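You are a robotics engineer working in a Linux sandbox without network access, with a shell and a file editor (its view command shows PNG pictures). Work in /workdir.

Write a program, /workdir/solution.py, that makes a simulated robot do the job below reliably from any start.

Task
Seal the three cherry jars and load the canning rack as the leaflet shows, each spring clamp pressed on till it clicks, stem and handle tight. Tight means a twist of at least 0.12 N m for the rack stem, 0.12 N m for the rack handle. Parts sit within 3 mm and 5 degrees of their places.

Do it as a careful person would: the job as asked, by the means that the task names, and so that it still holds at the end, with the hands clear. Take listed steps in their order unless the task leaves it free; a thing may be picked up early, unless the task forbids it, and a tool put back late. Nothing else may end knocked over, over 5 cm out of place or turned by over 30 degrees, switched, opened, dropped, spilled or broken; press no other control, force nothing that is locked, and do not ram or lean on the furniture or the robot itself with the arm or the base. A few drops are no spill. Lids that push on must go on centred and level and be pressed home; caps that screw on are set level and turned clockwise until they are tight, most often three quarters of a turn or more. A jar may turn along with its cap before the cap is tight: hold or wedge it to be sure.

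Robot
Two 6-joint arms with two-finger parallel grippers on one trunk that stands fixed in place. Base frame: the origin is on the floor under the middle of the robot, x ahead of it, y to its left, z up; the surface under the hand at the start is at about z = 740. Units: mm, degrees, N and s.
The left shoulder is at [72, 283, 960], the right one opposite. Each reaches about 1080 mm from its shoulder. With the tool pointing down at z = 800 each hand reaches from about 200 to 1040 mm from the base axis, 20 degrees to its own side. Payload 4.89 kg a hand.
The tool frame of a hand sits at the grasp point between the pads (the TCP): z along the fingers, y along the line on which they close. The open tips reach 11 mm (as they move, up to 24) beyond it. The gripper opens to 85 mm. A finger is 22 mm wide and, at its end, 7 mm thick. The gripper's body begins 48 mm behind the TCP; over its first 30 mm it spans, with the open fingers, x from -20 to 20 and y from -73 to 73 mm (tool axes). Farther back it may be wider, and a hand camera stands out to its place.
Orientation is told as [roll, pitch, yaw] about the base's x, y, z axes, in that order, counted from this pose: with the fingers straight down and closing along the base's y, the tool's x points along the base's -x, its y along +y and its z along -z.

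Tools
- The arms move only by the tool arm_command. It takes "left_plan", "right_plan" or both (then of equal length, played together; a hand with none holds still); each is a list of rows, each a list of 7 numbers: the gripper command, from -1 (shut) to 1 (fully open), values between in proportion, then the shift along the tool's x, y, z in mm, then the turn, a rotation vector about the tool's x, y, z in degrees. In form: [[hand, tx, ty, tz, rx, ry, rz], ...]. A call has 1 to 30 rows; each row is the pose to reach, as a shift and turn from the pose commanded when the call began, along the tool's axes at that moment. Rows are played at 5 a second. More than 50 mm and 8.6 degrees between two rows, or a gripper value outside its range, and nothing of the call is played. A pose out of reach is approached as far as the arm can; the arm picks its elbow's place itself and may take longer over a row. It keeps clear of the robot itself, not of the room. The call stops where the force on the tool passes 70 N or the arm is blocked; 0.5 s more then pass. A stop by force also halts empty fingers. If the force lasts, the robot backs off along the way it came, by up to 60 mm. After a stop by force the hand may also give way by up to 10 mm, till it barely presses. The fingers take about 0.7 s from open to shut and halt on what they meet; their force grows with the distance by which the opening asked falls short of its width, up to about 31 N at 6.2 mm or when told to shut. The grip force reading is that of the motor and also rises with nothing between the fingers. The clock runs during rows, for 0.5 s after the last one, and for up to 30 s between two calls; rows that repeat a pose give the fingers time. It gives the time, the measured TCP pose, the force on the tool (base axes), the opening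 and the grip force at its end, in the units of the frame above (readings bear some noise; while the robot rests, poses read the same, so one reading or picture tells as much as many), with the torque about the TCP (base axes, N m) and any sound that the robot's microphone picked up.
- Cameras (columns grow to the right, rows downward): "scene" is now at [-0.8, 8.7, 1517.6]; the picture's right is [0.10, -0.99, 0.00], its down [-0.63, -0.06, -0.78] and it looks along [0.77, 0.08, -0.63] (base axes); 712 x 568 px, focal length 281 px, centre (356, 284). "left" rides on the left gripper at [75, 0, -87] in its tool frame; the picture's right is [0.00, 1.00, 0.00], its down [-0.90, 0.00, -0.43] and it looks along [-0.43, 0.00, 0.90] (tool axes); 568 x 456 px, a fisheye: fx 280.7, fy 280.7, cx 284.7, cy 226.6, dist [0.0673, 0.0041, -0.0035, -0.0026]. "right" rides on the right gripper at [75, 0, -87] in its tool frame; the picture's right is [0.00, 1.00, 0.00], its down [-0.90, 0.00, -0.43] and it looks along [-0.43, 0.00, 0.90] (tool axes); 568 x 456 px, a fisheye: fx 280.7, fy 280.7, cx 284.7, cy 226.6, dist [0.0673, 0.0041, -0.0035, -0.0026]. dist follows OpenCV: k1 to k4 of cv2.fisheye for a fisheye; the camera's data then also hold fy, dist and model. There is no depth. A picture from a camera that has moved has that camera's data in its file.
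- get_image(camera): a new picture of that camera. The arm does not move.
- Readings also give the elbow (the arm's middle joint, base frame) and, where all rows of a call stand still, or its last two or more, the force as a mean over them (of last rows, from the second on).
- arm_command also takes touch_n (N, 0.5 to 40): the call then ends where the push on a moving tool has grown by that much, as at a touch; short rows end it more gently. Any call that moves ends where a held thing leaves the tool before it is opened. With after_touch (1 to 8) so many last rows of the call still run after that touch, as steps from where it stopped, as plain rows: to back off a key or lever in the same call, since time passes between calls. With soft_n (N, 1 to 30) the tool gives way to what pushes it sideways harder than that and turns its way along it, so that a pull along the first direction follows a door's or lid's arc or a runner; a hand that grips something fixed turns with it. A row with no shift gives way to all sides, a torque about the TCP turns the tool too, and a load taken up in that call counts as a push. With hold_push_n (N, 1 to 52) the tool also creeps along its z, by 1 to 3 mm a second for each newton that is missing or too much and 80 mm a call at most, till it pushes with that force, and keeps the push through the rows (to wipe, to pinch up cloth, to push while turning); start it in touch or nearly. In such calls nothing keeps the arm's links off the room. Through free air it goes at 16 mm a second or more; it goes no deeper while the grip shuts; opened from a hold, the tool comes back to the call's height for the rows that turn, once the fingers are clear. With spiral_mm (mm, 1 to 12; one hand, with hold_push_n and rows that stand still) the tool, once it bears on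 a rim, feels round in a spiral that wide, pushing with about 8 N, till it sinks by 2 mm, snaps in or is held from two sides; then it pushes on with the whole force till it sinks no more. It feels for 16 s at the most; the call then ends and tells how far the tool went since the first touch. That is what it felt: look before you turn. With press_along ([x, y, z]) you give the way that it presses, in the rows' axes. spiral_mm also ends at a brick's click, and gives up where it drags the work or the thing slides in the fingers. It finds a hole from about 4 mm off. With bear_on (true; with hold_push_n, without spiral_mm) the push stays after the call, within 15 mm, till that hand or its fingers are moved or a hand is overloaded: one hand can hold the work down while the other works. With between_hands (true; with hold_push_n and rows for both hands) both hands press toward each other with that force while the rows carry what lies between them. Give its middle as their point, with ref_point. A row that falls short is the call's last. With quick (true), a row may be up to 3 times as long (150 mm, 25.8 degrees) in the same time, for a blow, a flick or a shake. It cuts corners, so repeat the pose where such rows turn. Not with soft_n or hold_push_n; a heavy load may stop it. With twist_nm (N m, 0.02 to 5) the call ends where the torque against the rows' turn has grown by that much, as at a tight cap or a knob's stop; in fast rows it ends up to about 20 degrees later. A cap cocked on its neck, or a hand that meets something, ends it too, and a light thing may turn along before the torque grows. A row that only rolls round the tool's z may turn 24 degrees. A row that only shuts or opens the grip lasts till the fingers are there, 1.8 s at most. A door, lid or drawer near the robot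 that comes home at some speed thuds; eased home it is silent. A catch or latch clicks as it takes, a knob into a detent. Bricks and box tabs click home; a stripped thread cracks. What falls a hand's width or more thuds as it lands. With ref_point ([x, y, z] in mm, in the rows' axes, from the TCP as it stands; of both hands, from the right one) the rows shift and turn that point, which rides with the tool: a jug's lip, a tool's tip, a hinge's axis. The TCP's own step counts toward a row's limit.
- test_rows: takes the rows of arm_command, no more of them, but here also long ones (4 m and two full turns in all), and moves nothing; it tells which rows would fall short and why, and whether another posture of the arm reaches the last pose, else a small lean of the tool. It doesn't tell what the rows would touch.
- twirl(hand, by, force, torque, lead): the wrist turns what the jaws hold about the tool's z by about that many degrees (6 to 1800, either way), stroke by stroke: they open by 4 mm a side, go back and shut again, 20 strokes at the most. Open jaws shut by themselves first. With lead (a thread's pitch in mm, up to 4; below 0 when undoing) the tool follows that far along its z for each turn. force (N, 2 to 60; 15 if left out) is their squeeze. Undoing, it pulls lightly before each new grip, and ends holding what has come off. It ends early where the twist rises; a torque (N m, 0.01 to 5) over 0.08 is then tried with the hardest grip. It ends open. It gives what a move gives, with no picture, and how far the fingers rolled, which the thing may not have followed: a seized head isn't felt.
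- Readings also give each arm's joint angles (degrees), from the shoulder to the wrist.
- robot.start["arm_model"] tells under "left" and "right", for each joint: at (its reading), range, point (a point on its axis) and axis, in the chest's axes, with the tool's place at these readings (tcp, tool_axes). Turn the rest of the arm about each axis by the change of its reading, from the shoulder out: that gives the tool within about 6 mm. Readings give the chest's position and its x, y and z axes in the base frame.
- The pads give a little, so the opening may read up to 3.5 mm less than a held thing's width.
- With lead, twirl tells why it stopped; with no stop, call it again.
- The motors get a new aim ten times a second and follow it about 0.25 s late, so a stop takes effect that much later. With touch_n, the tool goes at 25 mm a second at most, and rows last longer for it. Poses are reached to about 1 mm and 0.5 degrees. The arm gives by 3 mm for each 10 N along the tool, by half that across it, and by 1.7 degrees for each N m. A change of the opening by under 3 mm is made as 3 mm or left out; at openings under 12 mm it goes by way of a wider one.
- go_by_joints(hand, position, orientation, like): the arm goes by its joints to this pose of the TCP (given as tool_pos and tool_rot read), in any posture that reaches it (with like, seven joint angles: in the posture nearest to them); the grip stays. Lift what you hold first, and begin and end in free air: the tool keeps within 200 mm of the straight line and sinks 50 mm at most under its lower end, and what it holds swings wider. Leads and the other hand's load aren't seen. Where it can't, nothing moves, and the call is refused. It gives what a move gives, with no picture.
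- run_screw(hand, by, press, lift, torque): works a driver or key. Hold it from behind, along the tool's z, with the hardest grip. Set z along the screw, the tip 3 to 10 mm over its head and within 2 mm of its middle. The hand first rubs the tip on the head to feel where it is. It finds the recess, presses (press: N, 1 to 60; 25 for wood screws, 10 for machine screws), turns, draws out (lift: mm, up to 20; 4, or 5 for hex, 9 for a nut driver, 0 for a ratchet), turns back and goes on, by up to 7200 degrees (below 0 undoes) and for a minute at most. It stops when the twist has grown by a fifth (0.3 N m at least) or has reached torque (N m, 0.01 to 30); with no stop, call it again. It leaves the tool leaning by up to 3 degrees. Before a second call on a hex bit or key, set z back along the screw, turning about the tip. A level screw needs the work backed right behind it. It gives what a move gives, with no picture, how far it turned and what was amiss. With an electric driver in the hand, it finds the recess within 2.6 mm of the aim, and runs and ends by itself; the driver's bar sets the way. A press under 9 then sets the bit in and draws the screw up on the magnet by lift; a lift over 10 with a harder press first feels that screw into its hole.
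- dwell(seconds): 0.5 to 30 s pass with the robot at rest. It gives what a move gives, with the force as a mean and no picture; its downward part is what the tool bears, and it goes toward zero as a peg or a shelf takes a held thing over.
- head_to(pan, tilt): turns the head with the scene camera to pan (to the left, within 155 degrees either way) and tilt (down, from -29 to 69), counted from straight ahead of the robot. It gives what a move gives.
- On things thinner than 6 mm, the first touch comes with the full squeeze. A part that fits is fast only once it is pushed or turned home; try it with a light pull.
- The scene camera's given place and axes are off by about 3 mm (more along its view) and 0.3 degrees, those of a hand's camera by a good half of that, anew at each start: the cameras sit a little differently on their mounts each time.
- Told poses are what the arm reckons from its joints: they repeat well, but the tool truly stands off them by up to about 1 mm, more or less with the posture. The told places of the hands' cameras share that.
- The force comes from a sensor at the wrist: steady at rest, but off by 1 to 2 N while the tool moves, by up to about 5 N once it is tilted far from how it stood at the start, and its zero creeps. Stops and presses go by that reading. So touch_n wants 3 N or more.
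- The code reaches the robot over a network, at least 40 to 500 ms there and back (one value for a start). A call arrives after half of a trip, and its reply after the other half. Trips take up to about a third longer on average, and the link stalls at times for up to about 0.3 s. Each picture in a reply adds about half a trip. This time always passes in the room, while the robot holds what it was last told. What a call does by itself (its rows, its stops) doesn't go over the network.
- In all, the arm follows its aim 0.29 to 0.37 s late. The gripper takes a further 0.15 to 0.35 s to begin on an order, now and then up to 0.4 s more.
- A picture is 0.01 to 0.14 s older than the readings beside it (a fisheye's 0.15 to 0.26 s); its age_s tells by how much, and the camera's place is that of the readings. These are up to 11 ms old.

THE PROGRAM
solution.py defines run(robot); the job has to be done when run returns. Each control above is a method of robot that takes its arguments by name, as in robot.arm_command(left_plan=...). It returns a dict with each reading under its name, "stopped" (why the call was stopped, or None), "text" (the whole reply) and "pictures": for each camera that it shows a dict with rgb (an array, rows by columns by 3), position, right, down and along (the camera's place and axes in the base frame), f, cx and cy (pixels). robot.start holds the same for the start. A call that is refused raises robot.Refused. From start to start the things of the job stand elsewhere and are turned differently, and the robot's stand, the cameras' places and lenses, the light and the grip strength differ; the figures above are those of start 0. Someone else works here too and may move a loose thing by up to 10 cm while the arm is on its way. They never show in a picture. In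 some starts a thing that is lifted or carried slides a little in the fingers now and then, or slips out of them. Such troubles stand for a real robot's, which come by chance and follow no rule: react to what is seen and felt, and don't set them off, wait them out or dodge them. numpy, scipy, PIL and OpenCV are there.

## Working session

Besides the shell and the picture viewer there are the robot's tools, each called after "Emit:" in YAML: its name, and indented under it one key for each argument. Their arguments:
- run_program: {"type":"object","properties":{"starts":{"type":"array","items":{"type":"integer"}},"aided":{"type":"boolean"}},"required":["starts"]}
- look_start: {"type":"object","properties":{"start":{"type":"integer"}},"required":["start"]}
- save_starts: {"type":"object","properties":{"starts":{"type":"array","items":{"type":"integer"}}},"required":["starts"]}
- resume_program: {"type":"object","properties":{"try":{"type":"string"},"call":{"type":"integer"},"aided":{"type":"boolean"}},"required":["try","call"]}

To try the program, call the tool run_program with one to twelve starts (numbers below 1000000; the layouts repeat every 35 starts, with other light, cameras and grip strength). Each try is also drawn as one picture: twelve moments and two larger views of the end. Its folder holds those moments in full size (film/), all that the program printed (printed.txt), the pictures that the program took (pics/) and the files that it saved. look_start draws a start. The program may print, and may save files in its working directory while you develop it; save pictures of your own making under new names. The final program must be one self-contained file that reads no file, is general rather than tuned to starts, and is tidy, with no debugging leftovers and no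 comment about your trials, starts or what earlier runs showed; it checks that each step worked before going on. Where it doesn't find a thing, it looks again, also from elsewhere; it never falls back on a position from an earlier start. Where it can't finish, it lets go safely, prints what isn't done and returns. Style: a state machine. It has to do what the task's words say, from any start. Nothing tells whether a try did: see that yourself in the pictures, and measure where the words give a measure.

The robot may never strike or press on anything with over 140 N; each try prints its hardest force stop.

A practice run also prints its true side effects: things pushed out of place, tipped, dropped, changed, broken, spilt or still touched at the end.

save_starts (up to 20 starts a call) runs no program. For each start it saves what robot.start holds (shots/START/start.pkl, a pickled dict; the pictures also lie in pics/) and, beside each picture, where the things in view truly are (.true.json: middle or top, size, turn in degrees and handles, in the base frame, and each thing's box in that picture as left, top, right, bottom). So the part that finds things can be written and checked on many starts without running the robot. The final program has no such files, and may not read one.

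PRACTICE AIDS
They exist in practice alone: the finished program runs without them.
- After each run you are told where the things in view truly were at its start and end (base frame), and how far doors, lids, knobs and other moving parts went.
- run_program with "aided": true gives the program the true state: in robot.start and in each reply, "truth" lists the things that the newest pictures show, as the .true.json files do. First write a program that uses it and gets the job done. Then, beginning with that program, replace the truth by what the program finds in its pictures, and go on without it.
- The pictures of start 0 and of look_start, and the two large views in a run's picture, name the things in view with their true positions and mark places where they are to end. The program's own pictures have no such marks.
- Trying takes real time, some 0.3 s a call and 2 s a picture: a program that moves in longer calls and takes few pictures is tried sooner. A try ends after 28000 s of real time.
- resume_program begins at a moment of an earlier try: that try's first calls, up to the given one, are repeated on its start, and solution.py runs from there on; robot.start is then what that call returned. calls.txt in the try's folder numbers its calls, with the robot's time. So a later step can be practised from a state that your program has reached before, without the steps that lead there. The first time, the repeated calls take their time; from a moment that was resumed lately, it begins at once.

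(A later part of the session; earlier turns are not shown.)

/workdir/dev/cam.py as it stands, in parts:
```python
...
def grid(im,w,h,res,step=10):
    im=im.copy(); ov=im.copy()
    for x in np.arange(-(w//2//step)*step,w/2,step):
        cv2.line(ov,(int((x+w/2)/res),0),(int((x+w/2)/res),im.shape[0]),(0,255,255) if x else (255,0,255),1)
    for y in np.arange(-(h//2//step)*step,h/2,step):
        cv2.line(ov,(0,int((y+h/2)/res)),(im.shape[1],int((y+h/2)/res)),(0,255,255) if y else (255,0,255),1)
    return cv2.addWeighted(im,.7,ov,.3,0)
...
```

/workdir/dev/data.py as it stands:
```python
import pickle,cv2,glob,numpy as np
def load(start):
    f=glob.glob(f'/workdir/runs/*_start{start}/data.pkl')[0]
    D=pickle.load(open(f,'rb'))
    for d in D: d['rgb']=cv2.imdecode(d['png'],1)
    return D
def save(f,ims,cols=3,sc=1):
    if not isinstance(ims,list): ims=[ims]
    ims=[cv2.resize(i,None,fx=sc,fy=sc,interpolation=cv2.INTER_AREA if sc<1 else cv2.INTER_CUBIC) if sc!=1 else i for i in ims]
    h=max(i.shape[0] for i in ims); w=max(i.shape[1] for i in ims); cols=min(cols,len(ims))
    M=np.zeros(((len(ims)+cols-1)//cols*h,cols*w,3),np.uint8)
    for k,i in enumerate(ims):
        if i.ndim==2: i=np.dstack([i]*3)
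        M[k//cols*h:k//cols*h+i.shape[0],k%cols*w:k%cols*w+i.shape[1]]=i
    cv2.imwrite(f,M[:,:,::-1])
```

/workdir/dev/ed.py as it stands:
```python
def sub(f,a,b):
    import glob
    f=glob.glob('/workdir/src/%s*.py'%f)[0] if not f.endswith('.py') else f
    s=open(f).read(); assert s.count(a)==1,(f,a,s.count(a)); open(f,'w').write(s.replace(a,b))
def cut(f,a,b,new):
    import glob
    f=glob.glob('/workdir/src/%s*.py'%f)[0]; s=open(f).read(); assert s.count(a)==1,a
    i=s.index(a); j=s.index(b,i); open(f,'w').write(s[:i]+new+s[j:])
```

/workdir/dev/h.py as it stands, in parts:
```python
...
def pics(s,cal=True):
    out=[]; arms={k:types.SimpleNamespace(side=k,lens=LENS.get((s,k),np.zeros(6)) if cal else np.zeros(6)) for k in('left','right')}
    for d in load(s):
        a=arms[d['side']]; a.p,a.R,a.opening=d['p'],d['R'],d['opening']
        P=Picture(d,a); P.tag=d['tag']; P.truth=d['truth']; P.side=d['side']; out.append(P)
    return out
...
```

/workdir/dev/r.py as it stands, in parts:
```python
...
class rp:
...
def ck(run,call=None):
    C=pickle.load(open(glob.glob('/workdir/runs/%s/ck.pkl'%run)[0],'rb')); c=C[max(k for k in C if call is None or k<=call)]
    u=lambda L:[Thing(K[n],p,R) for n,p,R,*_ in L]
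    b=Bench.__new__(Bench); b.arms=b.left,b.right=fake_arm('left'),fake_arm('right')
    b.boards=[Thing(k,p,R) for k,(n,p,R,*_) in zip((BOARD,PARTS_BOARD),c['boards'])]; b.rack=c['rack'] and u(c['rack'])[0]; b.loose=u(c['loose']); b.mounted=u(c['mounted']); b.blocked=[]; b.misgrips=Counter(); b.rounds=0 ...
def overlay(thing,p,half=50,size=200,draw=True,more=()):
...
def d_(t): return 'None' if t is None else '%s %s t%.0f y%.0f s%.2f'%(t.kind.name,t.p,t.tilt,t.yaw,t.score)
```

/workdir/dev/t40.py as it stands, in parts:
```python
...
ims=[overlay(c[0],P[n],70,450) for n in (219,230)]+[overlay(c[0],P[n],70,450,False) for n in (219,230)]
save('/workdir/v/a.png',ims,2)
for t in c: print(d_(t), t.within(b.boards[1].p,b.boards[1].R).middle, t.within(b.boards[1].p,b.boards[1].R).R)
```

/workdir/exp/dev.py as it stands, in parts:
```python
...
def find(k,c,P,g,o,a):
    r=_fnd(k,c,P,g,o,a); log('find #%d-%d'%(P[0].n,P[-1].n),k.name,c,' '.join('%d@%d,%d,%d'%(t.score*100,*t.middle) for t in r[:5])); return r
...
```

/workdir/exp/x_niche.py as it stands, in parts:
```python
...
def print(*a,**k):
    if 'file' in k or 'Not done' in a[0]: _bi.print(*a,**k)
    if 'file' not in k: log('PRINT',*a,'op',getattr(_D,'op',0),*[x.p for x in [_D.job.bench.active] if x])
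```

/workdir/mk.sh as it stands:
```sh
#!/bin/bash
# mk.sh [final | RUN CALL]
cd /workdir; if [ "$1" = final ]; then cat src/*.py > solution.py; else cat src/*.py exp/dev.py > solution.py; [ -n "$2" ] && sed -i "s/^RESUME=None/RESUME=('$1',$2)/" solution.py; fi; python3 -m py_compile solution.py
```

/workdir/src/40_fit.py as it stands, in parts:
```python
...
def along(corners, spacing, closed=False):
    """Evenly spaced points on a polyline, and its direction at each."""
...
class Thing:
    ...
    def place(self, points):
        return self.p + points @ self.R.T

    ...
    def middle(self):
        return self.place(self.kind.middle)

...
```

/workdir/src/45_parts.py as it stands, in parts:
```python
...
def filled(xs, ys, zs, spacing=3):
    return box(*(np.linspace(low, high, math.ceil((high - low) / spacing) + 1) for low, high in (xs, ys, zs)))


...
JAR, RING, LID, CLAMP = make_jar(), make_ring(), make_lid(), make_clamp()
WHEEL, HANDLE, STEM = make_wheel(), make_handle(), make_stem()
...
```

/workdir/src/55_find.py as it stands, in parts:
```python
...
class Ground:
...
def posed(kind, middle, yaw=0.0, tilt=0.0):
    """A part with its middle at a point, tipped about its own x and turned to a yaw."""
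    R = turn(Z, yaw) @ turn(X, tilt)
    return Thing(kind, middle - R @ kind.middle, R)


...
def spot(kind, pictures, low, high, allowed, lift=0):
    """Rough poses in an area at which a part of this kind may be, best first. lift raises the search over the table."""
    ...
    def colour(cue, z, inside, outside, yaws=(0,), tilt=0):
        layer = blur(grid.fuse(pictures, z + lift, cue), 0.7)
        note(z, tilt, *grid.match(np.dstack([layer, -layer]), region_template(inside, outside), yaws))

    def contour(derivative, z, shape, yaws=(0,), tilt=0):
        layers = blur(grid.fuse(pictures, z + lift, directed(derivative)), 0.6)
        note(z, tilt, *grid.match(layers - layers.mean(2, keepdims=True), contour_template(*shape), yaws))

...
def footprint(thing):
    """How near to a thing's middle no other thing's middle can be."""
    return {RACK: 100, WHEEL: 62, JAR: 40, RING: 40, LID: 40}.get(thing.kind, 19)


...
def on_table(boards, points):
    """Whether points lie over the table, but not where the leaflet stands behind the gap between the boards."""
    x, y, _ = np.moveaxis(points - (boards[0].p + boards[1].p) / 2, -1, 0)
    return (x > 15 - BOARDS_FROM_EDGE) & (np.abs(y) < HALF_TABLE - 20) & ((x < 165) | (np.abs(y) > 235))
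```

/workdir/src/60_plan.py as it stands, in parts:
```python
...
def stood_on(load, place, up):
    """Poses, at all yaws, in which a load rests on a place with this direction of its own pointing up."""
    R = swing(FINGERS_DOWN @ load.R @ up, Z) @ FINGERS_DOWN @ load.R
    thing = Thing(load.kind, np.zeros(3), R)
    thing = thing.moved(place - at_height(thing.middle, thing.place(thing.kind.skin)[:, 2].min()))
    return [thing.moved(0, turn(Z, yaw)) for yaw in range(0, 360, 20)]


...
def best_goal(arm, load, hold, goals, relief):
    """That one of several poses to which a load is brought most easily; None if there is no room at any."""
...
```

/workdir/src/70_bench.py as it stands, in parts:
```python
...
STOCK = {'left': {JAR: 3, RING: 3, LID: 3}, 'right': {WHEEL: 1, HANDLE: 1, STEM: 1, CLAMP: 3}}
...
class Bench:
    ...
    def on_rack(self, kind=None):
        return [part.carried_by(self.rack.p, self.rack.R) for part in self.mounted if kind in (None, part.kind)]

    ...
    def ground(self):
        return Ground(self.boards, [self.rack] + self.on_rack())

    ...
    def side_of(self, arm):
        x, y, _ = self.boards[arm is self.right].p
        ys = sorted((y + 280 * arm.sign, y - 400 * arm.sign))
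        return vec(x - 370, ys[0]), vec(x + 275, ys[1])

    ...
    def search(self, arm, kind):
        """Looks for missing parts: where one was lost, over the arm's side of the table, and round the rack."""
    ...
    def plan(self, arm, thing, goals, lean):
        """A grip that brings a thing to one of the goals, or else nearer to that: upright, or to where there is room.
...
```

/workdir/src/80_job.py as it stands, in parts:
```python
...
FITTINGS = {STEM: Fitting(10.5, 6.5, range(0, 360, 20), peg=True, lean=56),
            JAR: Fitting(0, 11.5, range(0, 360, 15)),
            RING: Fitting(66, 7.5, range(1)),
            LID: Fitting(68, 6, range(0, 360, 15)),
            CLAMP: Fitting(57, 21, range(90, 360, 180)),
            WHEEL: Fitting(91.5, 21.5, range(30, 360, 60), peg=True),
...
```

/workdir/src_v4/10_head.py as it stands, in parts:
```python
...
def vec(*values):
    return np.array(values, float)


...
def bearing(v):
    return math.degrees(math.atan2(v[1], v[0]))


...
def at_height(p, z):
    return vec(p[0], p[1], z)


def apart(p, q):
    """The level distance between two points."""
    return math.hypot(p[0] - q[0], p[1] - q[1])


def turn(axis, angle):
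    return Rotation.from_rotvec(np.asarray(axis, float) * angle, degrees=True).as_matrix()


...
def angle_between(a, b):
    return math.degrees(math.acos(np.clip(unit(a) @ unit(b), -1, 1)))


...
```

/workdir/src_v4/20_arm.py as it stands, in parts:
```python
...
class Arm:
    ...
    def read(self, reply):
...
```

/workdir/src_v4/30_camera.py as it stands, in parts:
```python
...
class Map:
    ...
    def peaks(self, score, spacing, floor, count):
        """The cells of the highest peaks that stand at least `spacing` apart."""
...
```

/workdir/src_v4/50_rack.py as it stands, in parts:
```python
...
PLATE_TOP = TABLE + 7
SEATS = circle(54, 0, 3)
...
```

```bash
cd /workdir; cat tab.py; ls runs/*/ck.pkl | sed 's/.*start//; s/\/.*//' | awk '{print $1%35}' | sort -n | uniq | tr '\n' ' '; python3 tab.py | head -80
```

```text
import json,pickle,sys
for s in range(35):
    seen={}
    for c in ['scene','left','right']:
        for t in json.load(open(f'shots/{s}/pics/000_{c}.true.json'))['things']:
            seen[(t['name'],tuple(t['centre']))]=t
    d=pickle.load(open(f'shots/{s}/start.pkl','rb'))
    print('==',s,d['left_tool_pos'],d['right_tool_pos'],d['chest position'],d['head pan, tilt'])
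    for nm in ['canning rack','cherry jar','rubber ring','glass lid','spring clamp','retainer wheel','rack stem','rack handle']:
        print('  ',nm[-6:], ' | '.join('%d,%d,%d y%d t%d'%(*t['centre'],t['yaw'],t['tilt']) for k,t in seen.items() if k[0]==nm))
    oth=set(k[0] for k in seen)-set(['canning rack','cherry jar','rubber ring','glass lid','spring clamp','retainer wheel','rack stem','rack handle'])
    if oth: print('OTHER',oth)
0 1 2 3 4 5 6 7 8 9 10 11 12 13 14 15 16 17 18 19 20 21 22 23 24 25 26 27 28 29 30 31 == 0 [636.5, 336.1, 1023.3] [541.2, -293.5, 1022.3] [0.0, -0.1, 960.0] [5.8, 39.1]
   g rack 864,11,752 y154 t0
   ry jar 754,498,767 y176 t88 | 875,390,785 y-90 t0 | 1011,426,785 y-114 t0
   r ring 771,305,757 y-180 t0 | 871,305,757 y-180 t0 | 971,305,757 y-180 t0
   ss lid 786,190,753 y-147 t0 | 875,217,753 y-90 t0 | 955,214,753 y-18 t0
    clamp 756,-211,768 y-88 t0 | 950,-409,755 y94 t90 | 1001,-414,754 y-71 t91
    wheel 793,-338,754 y-88 t0
   k stem 966,-205,802 y-88 t0
   handle 938,-260,764 y24 t0
== 1 [563.3, 285.3, 1029.4] [654.2, -293.9, 1034.5] [0.0, -0.1, 959.9] [-4.8, 38.5]
   g rack 781,13,752 y-106 t0
   ry jar 678,419,785 y79 t0 | 788,390,785 y38 t0 | 950,493,767 y7 t88
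   r ring 721,305,757 y180 t0 | 821,305,757 y180 t0 | 921,305,757 y180 t0
   ss lid 725,217,753 y-90 t0 | 825,217,753 y-90 t0 | 910,212,753 y51 t0
    clamp 706,-231,755 y3 t90 | 959,-344,755 y116 t90 | 836,-146,751 y133 t91
    wheel 742,-336,754 y-63 t0
   k stem 925,-210,802 y-90 t0
   handle 875,-288,764 y-20 t0
== 2 [538.4, 156.5, 1060.6] [537.1, -258.0, 1068.2] [-0.1, 0.0, 959.9] [-1.9, 44.0]
   g rack 834,-64,752 y-98 t0
   ry jar 737,145,785 y176 t0 | 822,377,785 y-90 t0 | 990,365,782 y-40 t15
   r ring 721,255,757 y180 t0 | 821,255,757 y180 t0 | 921,255,757 y180 t0
   ss lid 596,302,745 y-84 t0 | 825,167,753 y-90 t0 | 925,114,751 y170 t12
    clamp 756,-258,755 y-106 t90 | 840,-354,755 y160 t90 | 979,-350,754 y-138 t81
    wheel 701,-388,754 y-96 t0
   k stem 925,-260,802 y-90 t0
   handle 932,-457,764 y-5 t0
== 3 [612.3, 236.1, 1069.2] [664.1, -293.0, 1042.9] [-0.1, -0.1, 960.1] [-1.9, 45.1]
   g rack 838,-50,752 y-72 t0
   ry jar 584,364,777 y-172 t0 | 848,337,785 y-171 t0 | 960,344,785 y50 t0
   r ring 721,255,757 y180 t0 | 821,255,757 y180 t0 | 921,255,757 y180 t0
   ss lid 725,167,753 y-90 t0 | 811,129,753 y62 t0 | 928,130,753 y-13 t0
    clamp 639,-318,747 y168 t90 | 799,-279,766 y102 t0 | 925,-313,755 y158 t90
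    wheel 723,-449,754 y106 t0
   k stem 925,-260,802 y-90 t0
   handle 911,-209,764 y4 t0
== 4 [596.3, 291.1, 982.6] [525.2, -195.7, 1048.9] [-0.0, 0.0, 959.9] [12.0, 34.7]
   g rack 826,13,752 y11 t0
   ry jar 531,371,777 y87 t0 | 806,416,785 y27 t0 | 925,390,785 y-90 t0
   r ring 721,305,757 y180 t0 | 821,305,757 y180 t0 | 921,305,757 y180 t0
   ss lid 734,187,753 y-37 t0 | 828,183,753 y-27 t0 | 925,217,753 y-90 t0
    clamp 697,-176,755 y-159 t90 | 770,-210,768 y-90 t0 | 982,-320,752 y92 t109
    wheel 754,-329,754 y89 t0
   k stem 925,-210,802 y-90 t0
   handle 955,-431,757 y-159 t60
== 5 [617.0, 385.0, 1083.1] [560.8, -218.6, 1033.6] [-0.1, -0.0, 960.1] [11.2, 40.5]
   g rack 885,99,752 y4 t0
   ry jar 618,464,777 y-130 t0 | 845,534,785 y-72 t0 | 1038,514,782 y-93 t16
   r ring 771,405,757 y180 t0 | 871,405,757 y180 t0 | 971,405,757 y180 t0
   ss lid 775,317,753 y-90 t0 | 887,280,753 y-116 t0 | 975,317,753 y-90 t0
    clamp 803,-156,755 y1 t90 | 919,-183,755 y-60 t90 | 831,-55,754 y127 t91
    wheel 764,-276,754 y135 t0
   k stem 975,-110,802 y-90 t0
   handle 988,-306,764 y131 t0
== 6 [573.6, 282.4, 1015.7] [549.8, -260.1, 1016.4] [0.1, 0.0, 960.0] [5.2, 43.5]
   g rack 827,24,752 y-98 t0
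   ry jar 700,451,785 y-128 t0 | 823,431,785 y-90 t0 | 960,469,785 y3 t0
   r ring 719,346,757 y180 t0 | 819,346,757 y180 t0 | 919,346,757 y180 t0
   ss lid 723,258,753 y-90 t0 | 809,231,753 y-149 t0 | 907,221,753 y54 t0
    clamp 715,-160,768 y-90 t0 | 770,-160,768 y-90 t0 | 910,-225,755 y-29 t90
    wheel 764,-345,754 y81 t0
   k stem 925,-160,802 y-90 t0
   handle 912,-317,764 y31 t0
== 7 [509.0, 234.0, 1063.7] [597.0, -183.8, 1070.3] [0.0, -0.2, 960.1] [1.8, 43.5]
   g rack 776,59,752 y81 t0
   ry jar 691,468,785 y115 t0 | 791,468,785 y25 t0 | 892,429,785 y-94 t0
   r ring 721,355,757 y180 t0 | 821,355,757 y180 t0 | 921,355,757 y180 t0
   ss lid 730,238,753 y-141 t0 | 820,230,753 y160 t0 | 921,220,752 y167 t15
    clamp 698,-93,755 y19 t90 | 867,-195,755 y81 t90 | 884,-103,755 y34 t90
    wheel 701,-328,754 y-130 t0
   k stem 916,-158,802 y-98 t0
   handle 931,-301,764 y-145 t0
== 8 [533.9, 288.3, 1038.2] [625.0, -225.1, 1026.7] [0.1, 0.1, 960.2] [6.2, 47.4]
   g rack 822,42,752 y77 t0
   ry jar 597,390,777 y-46 t0 | 789,443,785 y78 t0 | 964,469,785 y-112 t0
   r ring 721,355,757 y180 t0 | 821,355,757 y180 t0 | 921,355,757 y180 t0
   ss lid 623,477,745 y-96 t0 | 810,215,751 y-144 t13 | 933,228,753 y119 t0
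    clamp 714,-128,755 y146 t90 | 856,-349,755 y-104 t90 | 863,-235,755 y96 t90
    wheel 700,-330,754 y97 t0
   k stem 925,-160,802 y-90 t0Traceback (most recent call last):
  File "/workdir/tab.py", line 10, in <module>
    print('  ',nm[-6:], ' | '.join('%d,%d,%d y%d t%d'%(*t['centre'],t['yaw'],t['tilt']) for k,t in seen.items() if k[0]==nm))
    ~~~~~^^^^^^^^^^^^^^^^^^^^^^^^^^^^^^^^^^^^^^^^^^^^^^^^^^^^^^^^^^^^^^^^^^^^^^^^^^^^^^^^^^^^^^^^^^^^^^^^^^^^^^^^^^^^^^^^^^^^
BrokenPipeError: [Errno 32] Broken pipe
```

```bash
cd /workdir/dev; cat > t42.py <<'EOF'
exec(open('r.py').read())
exec(open('/workdir/src/80_job.py').read())
import re,sys
runs={}
for f in sorted(glob.glob('/workdir/runs/*/ck.pkl')):
    C=pickle.load(open(f,'rb')); s=int(re.search(r'start(\d+)',f).group(1))%35
    ks=[k for k,c in C.items() if c['state']=='STEM' and len(c['loose'])>=13]
    if ks and (s not in runs or len(C[ks[0]]['loose'])>=runs[s][2]): runs[s]=(f.split('/')[-2],ks[0],len(C[ks[0]]['loose']))
part=int(sys.argv[1])
for s in sorted(runs):
    if s%2!=part: continue
    b=ck(*runs[s][:2]); out=[]
    for kind in (STEM,JAR,RING,LID,CLAMP,WHEEL,HANDLE):
        arm=b.left if kind in STOCK['left'] else b.right
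        arm.p=vec(700,200*arm.sign,900)
        f=FITTINGS[kind]; pl=b.rack.p if f.peg else b.rack.place(SEATS[0])
        goals=[Thing(kind,at_height(pl,PLATE_TOP+f.height+(0 if kind in(JAR,STEM) else 0)),b.rack.R@turn(Z,y)) for y in f.yaws]
        for t in [t for t in b.loose if t.kind is kind]:
            try:
                g,up=b.plan(arm,t,goals,f.lean)
                if g.cost>45: out.append('%s@%d,%d t%d h%d l%d c%d %s'%(kind.name,*t.middle[:2],t.tilt,kind.holds.index(g.hold),angle_between(g.R[:,2],-Z),g.cost,'' if up is None else 'Z' if up is Z else 'side'))
            except Failed as e: out.append('!!!%s@%d,%d t%d'%(kind.name,*t.middle[:2],t.tilt))
        b.loose=[t for t in b.loose if t.kind is not kind]
    print(s,runs[s],' | '.join(out),flush=True)
EOF
(python3 t42.py 0 > /tmp/o0 2>&1 &  python3 t42.py 1 > /tmp/o1 2>&1; wait); cat /tmp/o0 /tmp/o1 | sort -n; cd ..; python3 tab.py | tail -27
```

```text
0 ('026_start70', 91, 15) clamp@997,-417 t90 h4 l35 c75 Z
1 ('026_start71', 91, 15) clamp@705,-234 t90 h2 l55 c64 Z
2 ('031_start107', 97, 15) clamp@978,-346 t80 h4 l35 c57 Z | clamp@752,-257 t89 h4 l0 c69 side
3 ('026_start73', 106, 15) 
4 ('026_start74', 91, 15) clamp@694,-171 t89 h1 l55 c46 Z
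5 ('026_start75', 96, 14) clamp@802,-160 t89 h1 l55 c45 Z
6 ('026_start76', 93, 15) clamp@905,-228 t89 h4 l45 c48 Z
7 ('026_start77', 93, 15) 
8 ('031_start113', 89, 15) clamp@714,-125 t89 h9 l0 c53 side
9 ('026_start79', 105, 15) !!!lid@826,165 t2 | !!!lid@726,165 t0 | !!!lid@920,143 t3 | clamp@819,-200 t90 h4 l55 c57 Z
10 ('026_start80', 102, 15) 
11 ('031_start116', 91, 13) 
12 ('027_start82', 101, 14) 
13 ('031_start118', 88, 15) clamp@825,-141 t90 h9 l0 c46 side
14 ('027_start84', 92, 15) clamp@976,-328 t91 h7 l0 c60 side | clamp@772,-108 t92 h4 l45 c48 Z
15 ('027_start85', 92, 15) clamp@772,-120 t89 h4 l45 c47 Z
16 ('027_start86', 102, 15) 
17 ('027_start87', 93, 15) 
18 ('027_start88', 94, 15) !!!clamp@707,-151 t1 | clamp@708,-176 t12 h5 l0 c58 Z
19 ('027_start89', 105, 15) clamp@812,-191 t89 h9 l0 c49 side
20 ('028_start90', 91, 15) 
21 ('028_start91', 92, 15) 
22 ('028_start92', 110, 15) 
23 ('028_start93', 89, 15) clamp@714,-83 t89 h9 l0 c48 side
24 ('028_start94', 90, 14) clamp@879,-208 t89 h4 l55 c53 Z | handle@926,-81 t59 h0 l20 c46 side
25 ('028_start95', 92, 14) !!!wheel@734,-337 t0
26 ('029_start96', 99, 15) 
27 ('029_start97', 88, 15) 
28 ('029_start98', 89, 15) 
29 ('029_start99', 92, 14) 
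30 ('029_start100', 91, 14) 
31 ('029_start101', 89, 15) 
== 32 [526.2, 298.3, 1052.8] [620.8, -192.3, 1013.8] [-0.0, 0.0, 959.8] [8.6, 43.9]
   g rack 790,148,752 y-122 t0
   ry jar 696,576,785 y36 t0 | 813,569,785 y88 t0 | 962,544,785 y-73 t0
   r ring 721,455,757 y180 t0 | 821,455,757 y180 t0 | 921,455,757 y180 t0
   ss lid 730,337,753 y39 t0 | 825,367,753 y-90 t0 | 925,367,753 y-90 t0
    clamp 648,-112,747 y-72 t90 | 902,-116,755 y-44 t90 | 802,-38,766 y84 t0
    wheel 756,-259,754 y35 t0
   k stem 925,-60,802 y-90 t0
   handle 952,-242,764 y163 t0
== 33 [514.6, 222.4, 1036.0] [628.1, -245.5, 1060.4] [-0.1, -0.1, 960.0] [5.1, 44.6]
   g rack 796,22,752 y145 t0
   ry jar 748,501,767 y1 t88 | 836,407,785 y-119 t0 | 952,411,785 y-30 t0
   r ring 721,305,757 y180 t0 | 821,305,757 y180 t0 | 921,305,757 y180 t0
   ss lid 725,217,753 y-90 t0 | 825,217,753 y-90 t0 | 925,217,753 y-90 t0
    clamp 762,-231,755 y-175 t90 | 879,-357,755 y-63 t90 | 891,-242,755 y-29 t90
    wheel 733,-340,754 y-13 t0
   k stem 923,-186,802 y-91 t0
   handle 945,-330,764 y8 t0
== 34 [599.0, 306.7, 1003.5] [597.1, -183.1, 1014.1] [0.2, -0.2, 960.1] [3.0, 46.2]
   g rack 846,67,752 y-98 t0
   ry jar 529,274,777 y-100 t0 | 814,501,782 y-18 t16 | 930,551,767 y1 t88
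   r ring 721,355,757 y180 t0 | 821,355,757 y180 t0 | 921,355,757 y180 t0
   ss lid 719,248,753 y-131 t0 | 817,252,753 y-7 t0 | 925,267,753 y-90 t0
    clamp 717,-111,754 y141 t81 | 825,-113,755 y2 t90 | 872,-238,755 y148 t90
    wheel 755,-334,754 y-85 t0
   k stem 925,-160,802 y-90 t0
   handle 936,-319,764 y-108 t0
```

```bash
cd /workdir/dev; cat > t43.py <<'EOF'
exec(open('r.py').read())
for r,k in (('026_start79',105),('028_start95',92),('027_start88',94)):
    b=ck(r,k); print(r,d_(b.rack),d_(b.boards[0]),d_(b.boards[1])); print('\n'.join('   '+d_(t) for t in b.loose))
EOF
python3 t43.py; cd ..; python3 tab.py | grep -A8 '== 9 \|== 25 \|== 18 '
```

```text
026_start79 rack [599.  -29.6 747. ] t0 y-120 s0.00 board [822.  256.7 740. ] t0 y-0 s0.00 board [ 817.2 -315.5  739.6] t0 y-1 s0.00
   wheel [ 735.1 -371.6  748. ] t0 y26 s0.00
   handle [ 963.6 -297.7  744.8] t1 y-3 s0.00
   stem [ 918.1 -243.4  748. ] t0 y-4 s0.00
   clamp [ 931.4 -374.7  755. ] t90 y126 s0.00
   clamp [ 820.1 -221.5  755. ] t90 y-179 s0.00
   clamp [ 711.4 -206.2  748. ] t0 y127 s0.00
   jar [919.7 392.  741.7] t15 y0 s0.00
   jar [812.  371.1 743.7] t1 y-4 s0.00
   jar [714.1 342.1 748. ] t0 y9 s0.00
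   ring [927.1 253.5 750.4] t1 y180 s0.00
   ring [727.  253.6 750.4] t1 y180 s0.00
   ring [826.7 253.6 750.8] t1 y180 s0.00
   lid [826.6 165.5 743.2] t2 y-5 s0.00
   lid [726.3 165.6 743.7] t1 y1 s0.00
   lid [919.8 142.8 742. ] t4 y-2 s0.00
028_start95 rack [606.   58.6 747. ] t0 y120 s0.00 board [821.4 353.1 740. ] t0 y-0 s0.00 board [ 824.  -233.4  739.8] t0 y-1 s0.00
   wheel [ 734.6 -337.2  742.9] t1 y24 s0.00
   handle [ 951.9 -448.1  772. ] t180 y-6 s0.00
   stem [ 927.2 -159.9  748. ] t0 y2 s0.00
   clamp [ 855.8 -140.4  752. ] t93 y92 s0.00
   clamp [ 857.2 -199.   755. ] t90 y18 s0.00
   jar [942.  465.8 748. ] t0 y-15 s0.00
   jar [599.  435.7 740. ] t0 y2 s0.00
   jar [793.3 451.1 748. ] t0 y-4 s0.00
   ring [923.2 353.  756. ] t0 y180 s0.00
   ring [823.1 353.2 756. ] t0 y180 s0.00
   ring [723.1 353.5 756. ] t0 y-180 s0.00
   lid [923.3 264.7 748. ] t0 y-4 s0.00
   lid [723.2 264.9 748. ] t0 y-0 s0.00
   lid [822.9 264.7 748. ] t0 y-2 s0.00
027_start88 rack [596.3  52.3 747. ] t0 y120 s0.00 board [819.  336.9 739.9] t0 y1 s0.00 board [ 815.1 -230.2  739.6] t0 y-2 s0.00
   wheel [ 713.8 -284.8  748. ] t0 y3 s0.00
   handle [ 911.5 -214.2  748. ] t0 y-4 s0.00
   stem [ 917.7 -158.8  748. ] t0 y-2 s0.00
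   clamp [ 707.8 -150.4  750.6] t2 y88 s0.00
   clamp [ 913.3 -308.7  755. ] t90 y-15 s0.00
   clamp [ 712.  -179.   753.7] t12 y89 s0.00
   jar [890.8 417.  748. ] t0 y24 s0.00
   jar [703.3 435.1 748. ] t0 y14 s0.00
   jar [791.4 430.9 748. ] t0 y-14 s0.00
   ring [821.5 336.8 753.9] t0 y-179 s0.00
   ring [921.  338.3 756. ] t0 y-179 s0.00
   ring [721.4 335.1 756. ] t0 y-178 s0.00
   lid [922.9 251.  748. ] t0 y-2 s0.00
   lid [838.7 252.9 748. ] t0 y6 s0.00
   lid [740.2 219.8 748. ] t0 y5 s0.00
== 9 [663.3, 307.5, 1083.0] [563.3, -281.2, 1012.4] [-0.1, 0.1, 960.1] [-2.6, 41.8]
   g rack 840,-40,752 y-166 t0
   ry jar 712,344,785 y-74 t0 | 810,372,785 y-111 t0 | 918,402,781 y66 t14
   r ring 721,255,757 y180 t0 | 821,255,757 y180 t0 | 921,255,757 y180 t0
   ss lid 725,167,753 y-90 t0 | 825,167,753 y-90 t0 | 918,145,753 y63 t0
    clamp 710,-208,768 y-53 t5 | 946,-365,755 y127 t90 | 819,-205,755 y179 t90
    wheel 735,-372,754 y27 t0
   k stem 917,-243,802 y-91 t0
   handle 962,-297,764 y-67 t0
--
== 18 [719.6, 301.9, 994.6] [609.5, -217.2, 1033.3] [-0.0, -0.0, 960.1] [3.1, 43.6]
   g rack 820,55,752 y100 t0
   ry jar 703,435,785 y132 t0 | 791,431,785 y-82 t0 | 891,416,785 y-57 t0
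   r ring 717,334,757 y-179 t0 | 817,336,757 y-179 t0 | 917,338,757 y-179 t0
   ss lid 740,220,753 y44 t0 | 839,252,753 y168 t0 | 923,250,753 y-89 t0
    clamp 709,-151,768 y-92 t0 | 928,-125,755 y-12 t90 | 910,-325,755 y-15 t90
    wheel 715,-285,754 y123 t0
   k stem 918,-159,802 y-92 t0
   handle 912,-214,764 y-151 t0
--
== 25 [516.1, 294.5, 1050.1] [530.2, -180.9, 1017.4] [0.1, 0.2, 960.0] [3.0, 45.1]
   g rack 793,69,752 y17 t0
   ry jar 601,438,777 y-97 t0 | 795,453,785 y58 t0 | 944,468,785 y-179 t0
   r ring 721,355,757 y180 t0 | 821,355,757 y180 t0 | 921,355,757 y180 t0
   ss lid 725,267,753 y-90 t0 | 825,267,753 y-90 t0 | 925,267,753 y-90 t0
    clamp 717,-112,755 y9 t90 | 860,-215,755 y19 t90 | 871,-140,755 y93 t90
    wheel 733,-337,754 y-96 t0
   k stem 925,-160,802 y-90 t0
   handle 952,-450,756 y42 t180
```

```bash
cd /workdir/dev; cat > e1.py <<'EOF'
from ed import sub,cut
sub('70',"""        for k in np.argsort(np.add(costs, np.divide(leans, 2))):
            grip, up = ways[k]
            if leans[k] < 58 and best_goal(arm, grip.load, grip.hold, stood_on(grip.load, place, up), relief):
""","""        for drop, k in product((0, 6), np.argsort(np.add(costs, np.divide(leans, 2)))):
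            grip, up = ways[k]
            if leans[k] < 58 and best_goal(arm, grip.load, grip.hold, stood_on(grip.load, place + drop * Z, up), relief):
""")
EOF
python3 e1.py; cat > t44.py <<'EOF'
exec(open('r.py').read())
b=ck('031_start113',1603); arm=b.right
c=Thing(CLAMP,vec(481.4,-201.7,773.5),turn(Z,160)@turn(X,180)); b.loose.append(c)
goals=[Thing(CLAMP,at_height(b.rack.p,800),turn(Z,90))]
t=time.time(); g,up=b.plan(arm,c,goals,21); print(CLAMP.holds.index(g.hold),round(angle_between(g.R[:,2],-Z)),round(bearing(g.R[:,1])),up,angle_between(g.load.R@up,-Z),time.time()-t)
P=rp('031_start116')
c=Thing(CLAMP,vec(710,76,747),turn(Z,-148))
ims=[overlay(c,P[n],70,300) for n in range(294,298)]+[overlay(c,P[n],70,300,False) for n in range(294,298)]
save('/workdir/v/a.png',ims,4)
print([t for t in P[296].truth if 'clamp' in t['name']])
EOF
python3 t44.py; cd ..; grep -n 'find #29[0-9]\|find #30' runs/031_start116/log.txt
```

```text
1 55 160 [0. 1. 0.] 35.00000000016366 0.4149501323699951
[{'name': 'spring clamp', 'centre': [622.0, 164.0, 820.0], 'size': [67.0, 14.0, 36.0], 'yaw': 33.0, 'tilt': 0, 'foot_top_z': [802.0, 837.0]}, {'name': 'spring clamp', 'centre': [627.0, 69.0, 820.0], 'size': [67.0, 14.0, 36.0], 'yaw': -147.0, 'tilt': 0, 'foot_top_z': [802.0, 837.0]}, {'name': 'spring clamp', 'centre': [710.0, 76.0, 765.0], 'size': [67.0, 14.0, 36.0], 'yaw': -148.0, 'tilt': 0, 'foot_top_z': [747.0, 783.0]}]
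464:1769 find #294-297 clamp 1 
465:1789 find #298-307 clamp 1 103@704,97,762 98@699,122,760 95@649,44,753 90@682,96,761
```

View /workdir/v/a.png

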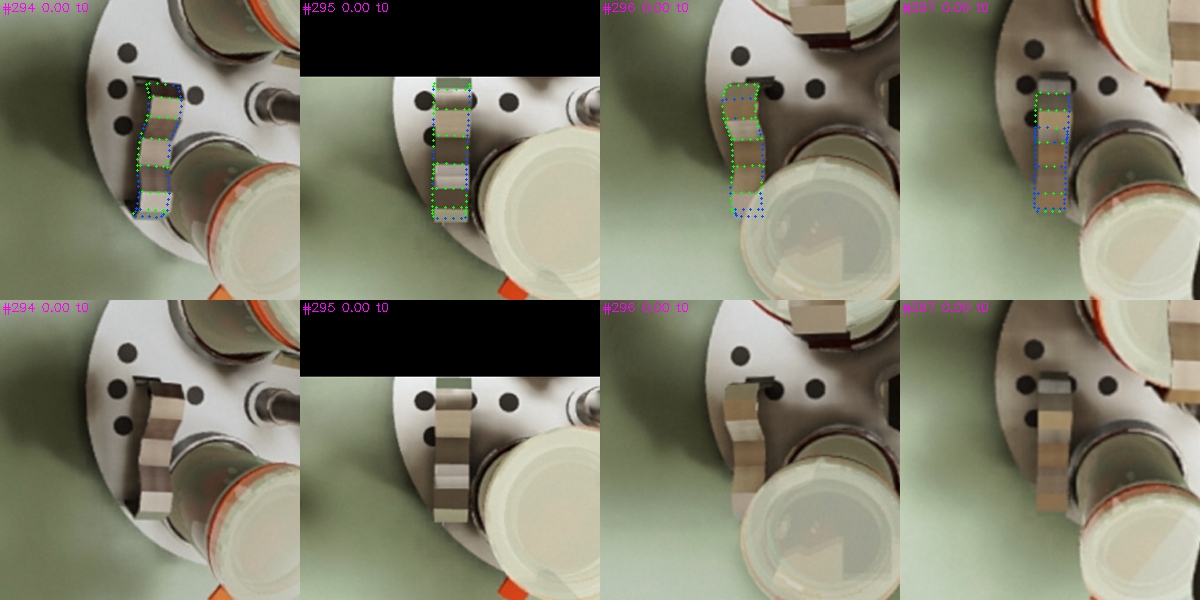

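```bash
cd /workdir/dev; cat > e1.py <<'EOF'
from ed import sub,cut
sub('55',"""        for z in 749, 774:
            colour(oddness, z, filled((-26, 26), (-3, 3), (0, 0)), beside, range(0, 180, 10))
""","""        facets = [along([(-26, y, 0), (26, y, 0)], 2.5) for y in (-7, 7)]
        facets += [along([(x, -7, 0), (x, 7, 0)], 2.5) for x in (-16, -6, 6, 16)]
        for z in 749, 774:
            colour(oddness, z, filled((-26, 26), (-3, 3), (0, 0)), beside, range(0, 180, 10))
            contour(crisp_edge, z + 1, [np.vstack(part) for part in zip(*facets)], range(0, 180, 5))
""")
EOF
python3 e1.py; cat > t45.py <<'EOF'
exec(open('r.py').read())
P=rp('031_start116'); b=ck('031_start116',1769); pics=[P[n] for n in range(294,298)]
lost=vec(690,90,740)
t=time.time(); H=spot(CLAMP,pics,lost-170,lost+170,lambda p:np.ones(p.shape[:2],bool)); print(time.time()-t)
for k,h in enumerate(H[:40]): print(k,h.middle,'t%.0f y%.0f %.3f'%(h.tilt,h.yaw,h.score), '<<<' if apart(h.middle,(710,76))<12 else '')
t=time.time(); F=find(CLAMP,1,pics,b.ground(),b.loose+b.on_rack(CLAMP),(lost-170,lost+170)); print([d_(f) for f in F],time.time()-t)
EOF
python3 t45.py; cat t30.py
```

```text
0.9106721878051758
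0 [780.  248.8 774. ] t0 y0 0.269 
1 [710.   77.5 775. ] t0 y30 0.257 <<<
2 [752.5 247.5 774. ] t0 y0 0.241 
3 [816.2 248.8 774. ] t0 y0 0.240 
4 [586.2  65.  774. ] t0 y120 0.218 
5 [716.2 -53.8 774. ] t0 y90 0.210 
6 [577.5  70.  749. ] t0 y120 0.206 
7 [841.2 246.2 774. ] t0 y0 0.202 
8 [607.5  42.5 750. ] t0 y150 0.198 
9 [567.5 100.  749. ] t0 y100 0.197 
10 [602.5  43.8 774. ] t0 y130 0.189 
11 [597.5  46.2 749. ] t0 y140 0.185 
12 [826.2 -43.8 750. ] t0 y0 0.181 
13 [577.5  93.8 774. ] t0 y100 0.180 
14 [615.  40. 775.] t0 y150 0.174 
15 [581.2 113.8 775. ] t0 y80 0.172 
16 [612.5 -28.8 775. ] t0 y120 0.165 
17 [796.2 -43.8 750. ] t0 y0 0.165 
18 [762.5 -22.5 750. ] t0 y0 0.165 
19 [722.5 -60.  749. ] t0 y80 0.165 
20 [617.5  28.8 749. ] t0 y140 0.164 
21 [780.  237.5 775. ] t0 y0 0.163 
22 [675.   86.2 750. ] t0 y110 0.163 
23 [812.5 -22.5 750. ] t0 y0 0.162 
24 [730.  85. 774.] t0 y70 0.158 
25 [786.2 -40.  775. ] t0 y0 0.157 
26 [752.5 233.8 775. ] t0 y0 0.156 
27 [822.5 -70.  774. ] t0 y0 0.154 
28 [571.2 113.8 750. ] t0 y80 0.154 
29 [816.2 240.  775. ] t0 y5 0.152 
30 [581.2  80.  775. ] t0 y100 0.152 
31 [712.5 -55.  750. ] t0 y90 0.149 
32 [666.2  62.5 750. ] t0 y75 0.149 
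33 [700.   43.8 749. ] t0 y40 0.148 
34 [666.2  77.5 775. ] t0 y75 0.147 
35 [737.5 110.  774. ] t0 y70 0.146 
36 [830.  -36.2 775. ] t0 y0 0.145 
37 [601.2 -26.2 750. ] t0 y120 0.145 
38 [771.2 -46.2 750. ] t0 y0 0.145 
39 [612.5 220.  749. ] t0 y90 0.144 
['clamp [709.8  76.9 747. ] t0 y32 s1.40'] 18.937198638916016
import sys; sys.path.insert(0,'/workdir/dev')
exec(open('/workdir/dev/r.py').read())
cv2.setNumThreads(1)
for run in sys.argv[1:]:
    P=rp(run); pics=[P[n] for n in range(20)]
    t0=time.process_time()
    b=Bench.__new__(Bench); b.arms=b.left,b.right=fake_arm('left'),fake_arm('right'); b.mounted=[]; b.loose=[]
    b.boards=spot_boards(pics); b.rack=spot_rack(pics,(450,-250),(1050,350))
    T={}
    for p in pics:
        for t in p.truth or []: T[t['name']+str(np.round(t['centre'],-1))]=t
    for side,arm in ((pics[:10],b.right),(pics[10:],b.left)):
        for p in side: p.arm=arm
        b.take_stock(side)
    out=[]
    for t in b.loose:
        n,d=min(((n,apart(t.middle,v['centre'])) for n,v in T.items() if t.kind.name in n),key=lambda x:x[1])
        out.append('%s%s %.2f/%d'%('!!' if d>12 else '',t.kind.name[:2],t.score,d))
    print(run,len(b.loose),'cpu %.0f'%(time.process_time()-t0),' '.join(out),flush=True)
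```

```bash
cd /workdir/dev; cat > t46.py <<'EOF'
import sys,re,json
exec(open('/workdir/dev/r.py').read())
cv2.setNumThreads(1)
runs=sorted(f.split('/')[-2] for f in glob.glob('/workdir/runs/0[23]*/pics.pkl') if f.split('/')[-2][:3] in('026','027','028','029','031'))
for run in runs[int(sys.argv[1])::2]:
    s=int(re.search(r'start(\d+)',run).group(1))%35
    T={tuple(t['centre']):t for c in('scene','left','right') for t in json.load(open(f'/workdir/shots/{s}/pics/000_{c}.true.json'))['things'] if 'clamp' in t['name']}
    P=rp(run); pics=[P[n] for n in range(10)]; b=ck(run,60)
    b.loose=[t for t in b.loose if t.kind in(WHEEL,HANDLE,STEM)]
    def allowed(points):
        free=on_table(b.boards,points)
        for o in b.loose+[b.rack]: free&=np.linalg.norm((points-o.middle)[...,:2],axis=-1)>footprint(o)
        return free
    H=spot(CLAMP,pics,*b.side_of(b.right),allowed)
    out=[]
    for c,t in T.items():
        ks=[k for k,h in enumerate(H) if apart(h.middle,c)<13 and h.lies==(45<t['tilt']<135)]
        out.append('t%d:%s'%(t['tilt'],'%d(%.2f)'%(ks[0],H[ks[0]].score) if ks else '-'))
    print(run,s,*out,'| #33=%.2f'%H[33].score,'lying',sum(h.lies for h in H[:33]),flush=True)
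EOF
(python3 t46.py 0 > /tmp/o0 2>&1 &  python3 t46.py 1 > /tmp/o1 2>&1; wait); cat /tmp/o0 /tmp/o1 | sort -n
```

```text
026_start70 0 t0:9(0.24) t90:47(0.14) t91:51(0.07) | #33=0.19 lying 0
026_start71 1 t90:48(0.14) t90:49(0.13) t91:50(0.12) | #33=0.19 lying 0
026_start72 2 t90:50(0.12) t90:48(0.13) t81:49(0.13) | #33=0.18 lying 0
026_start73 3 t90:40(0.17) t0:0(0.32) t90:49(0.13) | #33=0.18 lying 0
026_start74 4 t90:50(0.12) t0:2(0.28) t109:48(0.12) | #33=0.20 lying 0
026_start75 5 t90:50(0.12) t90:- t91:48(0.14) | #33=0.19 lying 0
026_start76 6 t0:2(0.27) t0:3(0.26) t90:48(0.10) | #33=0.19 lying 0
026_start77 7 t90:47(0.11) t90:36(0.13) t90:44(0.12) | #33=0.13 lying 0
026_start78 8 t90:50(0.11) t90:48(0.15) t90:49(0.13) | #33=0.18 lying 0
026_start79 9 t5:23(0.19) t90:48(0.15) t90:49(0.14) | #33=0.17 lying 0
026_start80 10 t0:1(0.30) t90:48(0.14) t90:49(0.11) | #33=0.19 lying 0
026_start81 11 t90:37(0.14) t90:- t90:60(0.05) | #33=0.15 lying 0
027_start82 12 t90:49(0.14) t90:56(0.07) t90:45(0.16) | #33=0.19 lying 0
027_start83 13 t90:48(0.12) t90:49(0.12) t91:50(0.09) | #33=0.18 lying 0
027_start84 14 t90:49(0.13) t90:48(0.14) t91:50(0.11) | #33=0.18 lying 0
027_start85 15 t111:49(0.14) t90:50(0.13) t90:42(0.15) | #33=0.17 lying 0
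027_start86 16 t0:3(0.26) t0:11(0.22) t90:48(0.11) | #33=0.19 lying 0
027_start87 17 t90:47(0.13) t90:37(0.16) t112:50(0.10) | #33=0.16 lying 0
027_start88 18 t0:3(0.29) t90:50(0.09) t90:41(0.16) | #33=0.19 lying 0
027_start89 19 t91:49(0.12) t90:50(0.12) t90:48(0.14) | #33=0.19 lying 0
028_start90 20 t9:0(0.26) t90:40(0.14) t90:50(0.10) | #33=0.15 lying 0
028_start91 21 t91:50(0.13) t91:46(0.16) t90:51(0.13) | #33=0.18 lying 0
028_start92 22 t90:47(0.13) t90:50(0.10) t90:35(0.16) | #33=0.16 lying 0
028_start93 23 t90:50(0.13) t90:51(0.12) t90:48(0.14) | #33=0.18 lying 0
028_start94 24 t90:48(0.13) t90:- t90:49(0.12) | #33=0.18 lying 0
028_start95 25 t90:48(0.12) t90:49(0.11) t90:52(0.09) | #33=0.19 lying 0
029_start100 30 t91:50(0.13) t90:47(0.14) t90:- | #33=0.19 lying 0
029_start101 31 t91:50(0.09) t90:51(0.08) t91:48(0.13) | #33=0.18 lying 0
029_start96 26 t90:47(0.14) t0:0(0.29) t90:48(0.14) | #33=0.17 lying 0
029_start97 27 t0:2(0.28) t90:48(0.14) t91:49(0.13) | #33=0.19 lying 0
029_start98 28 t97:49(0.13) t90:48(0.13) t90:64(0.06) | #33=0.18 lying 0
029_start99 29 t0:1(0.24) t90:48(0.09) t91:66(0.05) | #33=0.17 lying 0
031_start107 2 t90:44(0.14) t90:43(0.14) t81:41(0.15) | #33=0.18 lying 0
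031_start113 8 t90:50(0.10) t90:48(0.15) t90:49(0.14) | #33=0.18 lying 0
031_start116 11 t90:38(0.16) t90:- t90:58(0.05) | #33=0.16 lying 0
031_start118 13 t90:48(0.11) t90:49(0.10) t91:51(0.06) | #33=0.17 lying 0
```

```bash
cd /workdir/dev; grep -n 'replace' ../src/*.py; cat > e1.py <<'EOF'
from ed import sub,cut
sub('55',"""        for cell in grid.peaks(np.where(allowed(points), score, -1), 25, 0.01, 12):
            hints.append(replace(posed(kind, points[cell], float(yaws[cell]), tilt), score=float(score[cell])))
""","""        for rank, cell in enumerate(grid.peaks(np.where(allowed(points), score, -1), 25, 0.01, 12)):
            hints.append((rank, posed(kind, points[cell], float(yaws[cell]), tilt)))
""")
sub('55',"""    return sorted(hints, key=score_of, reverse=True)
""","""    return [hint for _, hint in sorted(hints, key=lambda entry: entry[0])]
""")
sub('55',"hints[:33]","hints[:42]")
sub('10',"from dataclasses import dataclass, field, replace","from dataclasses import dataclass, field")
EOF
python3 e1.py; (python3 t46.py 0 > /tmp/o0 2>&1 &  python3 t46.py 1 > /tmp/o1 2>&1; wait); cat /tmp/o0 /tmp/o1 | sort -n | sed 's/(0.00)//g; s/|.*//'
```

```text
../src/10_head.py:7:from dataclasses import dataclass, field, replace
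../src/55_find.py:149:            hints.append(replace(posed(kind, points[cell], float(yaws[cell]), tilt), score=float(score[cell])))
026_start70 0 t0:5 t90:0 t91:13 
026_start71 1 t90:0 t90:7 t91:6 
026_start72 2 t90:7 t90:0 t81:1 
026_start73 3 t90:0 t0:3 t90:1 
026_start74 4 t90:7 t0:5 t109:0 
026_start75 5 t90:6 t90:- t91:0 
026_start76 6 t0:5 t0:11 t90:0 
026_start77 7 t90:0 t90:1 t90:6 
026_start78 8 t90:6 t90:0 t90:7 
026_start79 9 t5:53 t90:0 t90:6 
026_start80 10 t0:5 t90:1 t90:0 
026_start81 11 t90:0 t90:- t90:18 
027_start82 12 t90:0 t90:31 t90:1 
027_start83 13 t90:1 t90:6 t91:0 
027_start84 14 t90:6 t90:1 t91:0 
027_start85 15 t111:0 t90:12 t90:1 
027_start86 16 t0:5 t0:11 t90:0 
027_start87 17 t90:0 t90:1 t112:12 
027_start88 18 t0:5 t90:6 t90:0 
027_start89 19 t91:0 t90:12 t90:1 
028_start90 20 t9:5 t90:0 t90:6 
028_start91 21 t91:6 t91:0 t90:12 
028_start92 22 t90:6 t90:12 t90:0 
028_start93 23 t90:6 t90:12 t90:0 
028_start94 24 t90:0 t90:- t90:6 
028_start95 25 t90:0 t90:1 t90:12 
029_start100 30 t91:6 t90:0 t90:- 
029_start101 31 t91:6 t90:7 t91:0 
029_start96 26 t90:0 t0:5 t90:1 
029_start97 27 t0:5 t90:1 t91:0 
029_start98 28 t97:0 t90:1 t90:67 
029_start99 29 t0:3 t90:1 t91:42 
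031_start107 2 t90:12 t90:0 t81:1 
031_start113 8 t90:12 t90:0 t90:6 
031_start116 11 t90:0 t90:- t90:18 
031_start118 13 t90:1 t90:0 t91:12 
```

```bash
cd /workdir; ./mk.sh; cp -r src src_v5; tail -3 solution.py
```

```text
    try: job.run()
    finally:
        log('END t %.0f pics %d cpu %.0f'%(_D.t,len(_D.pics),_tm.process_time())); _pk.dump(_D.pics,open('pics.pkl','wb'))
```

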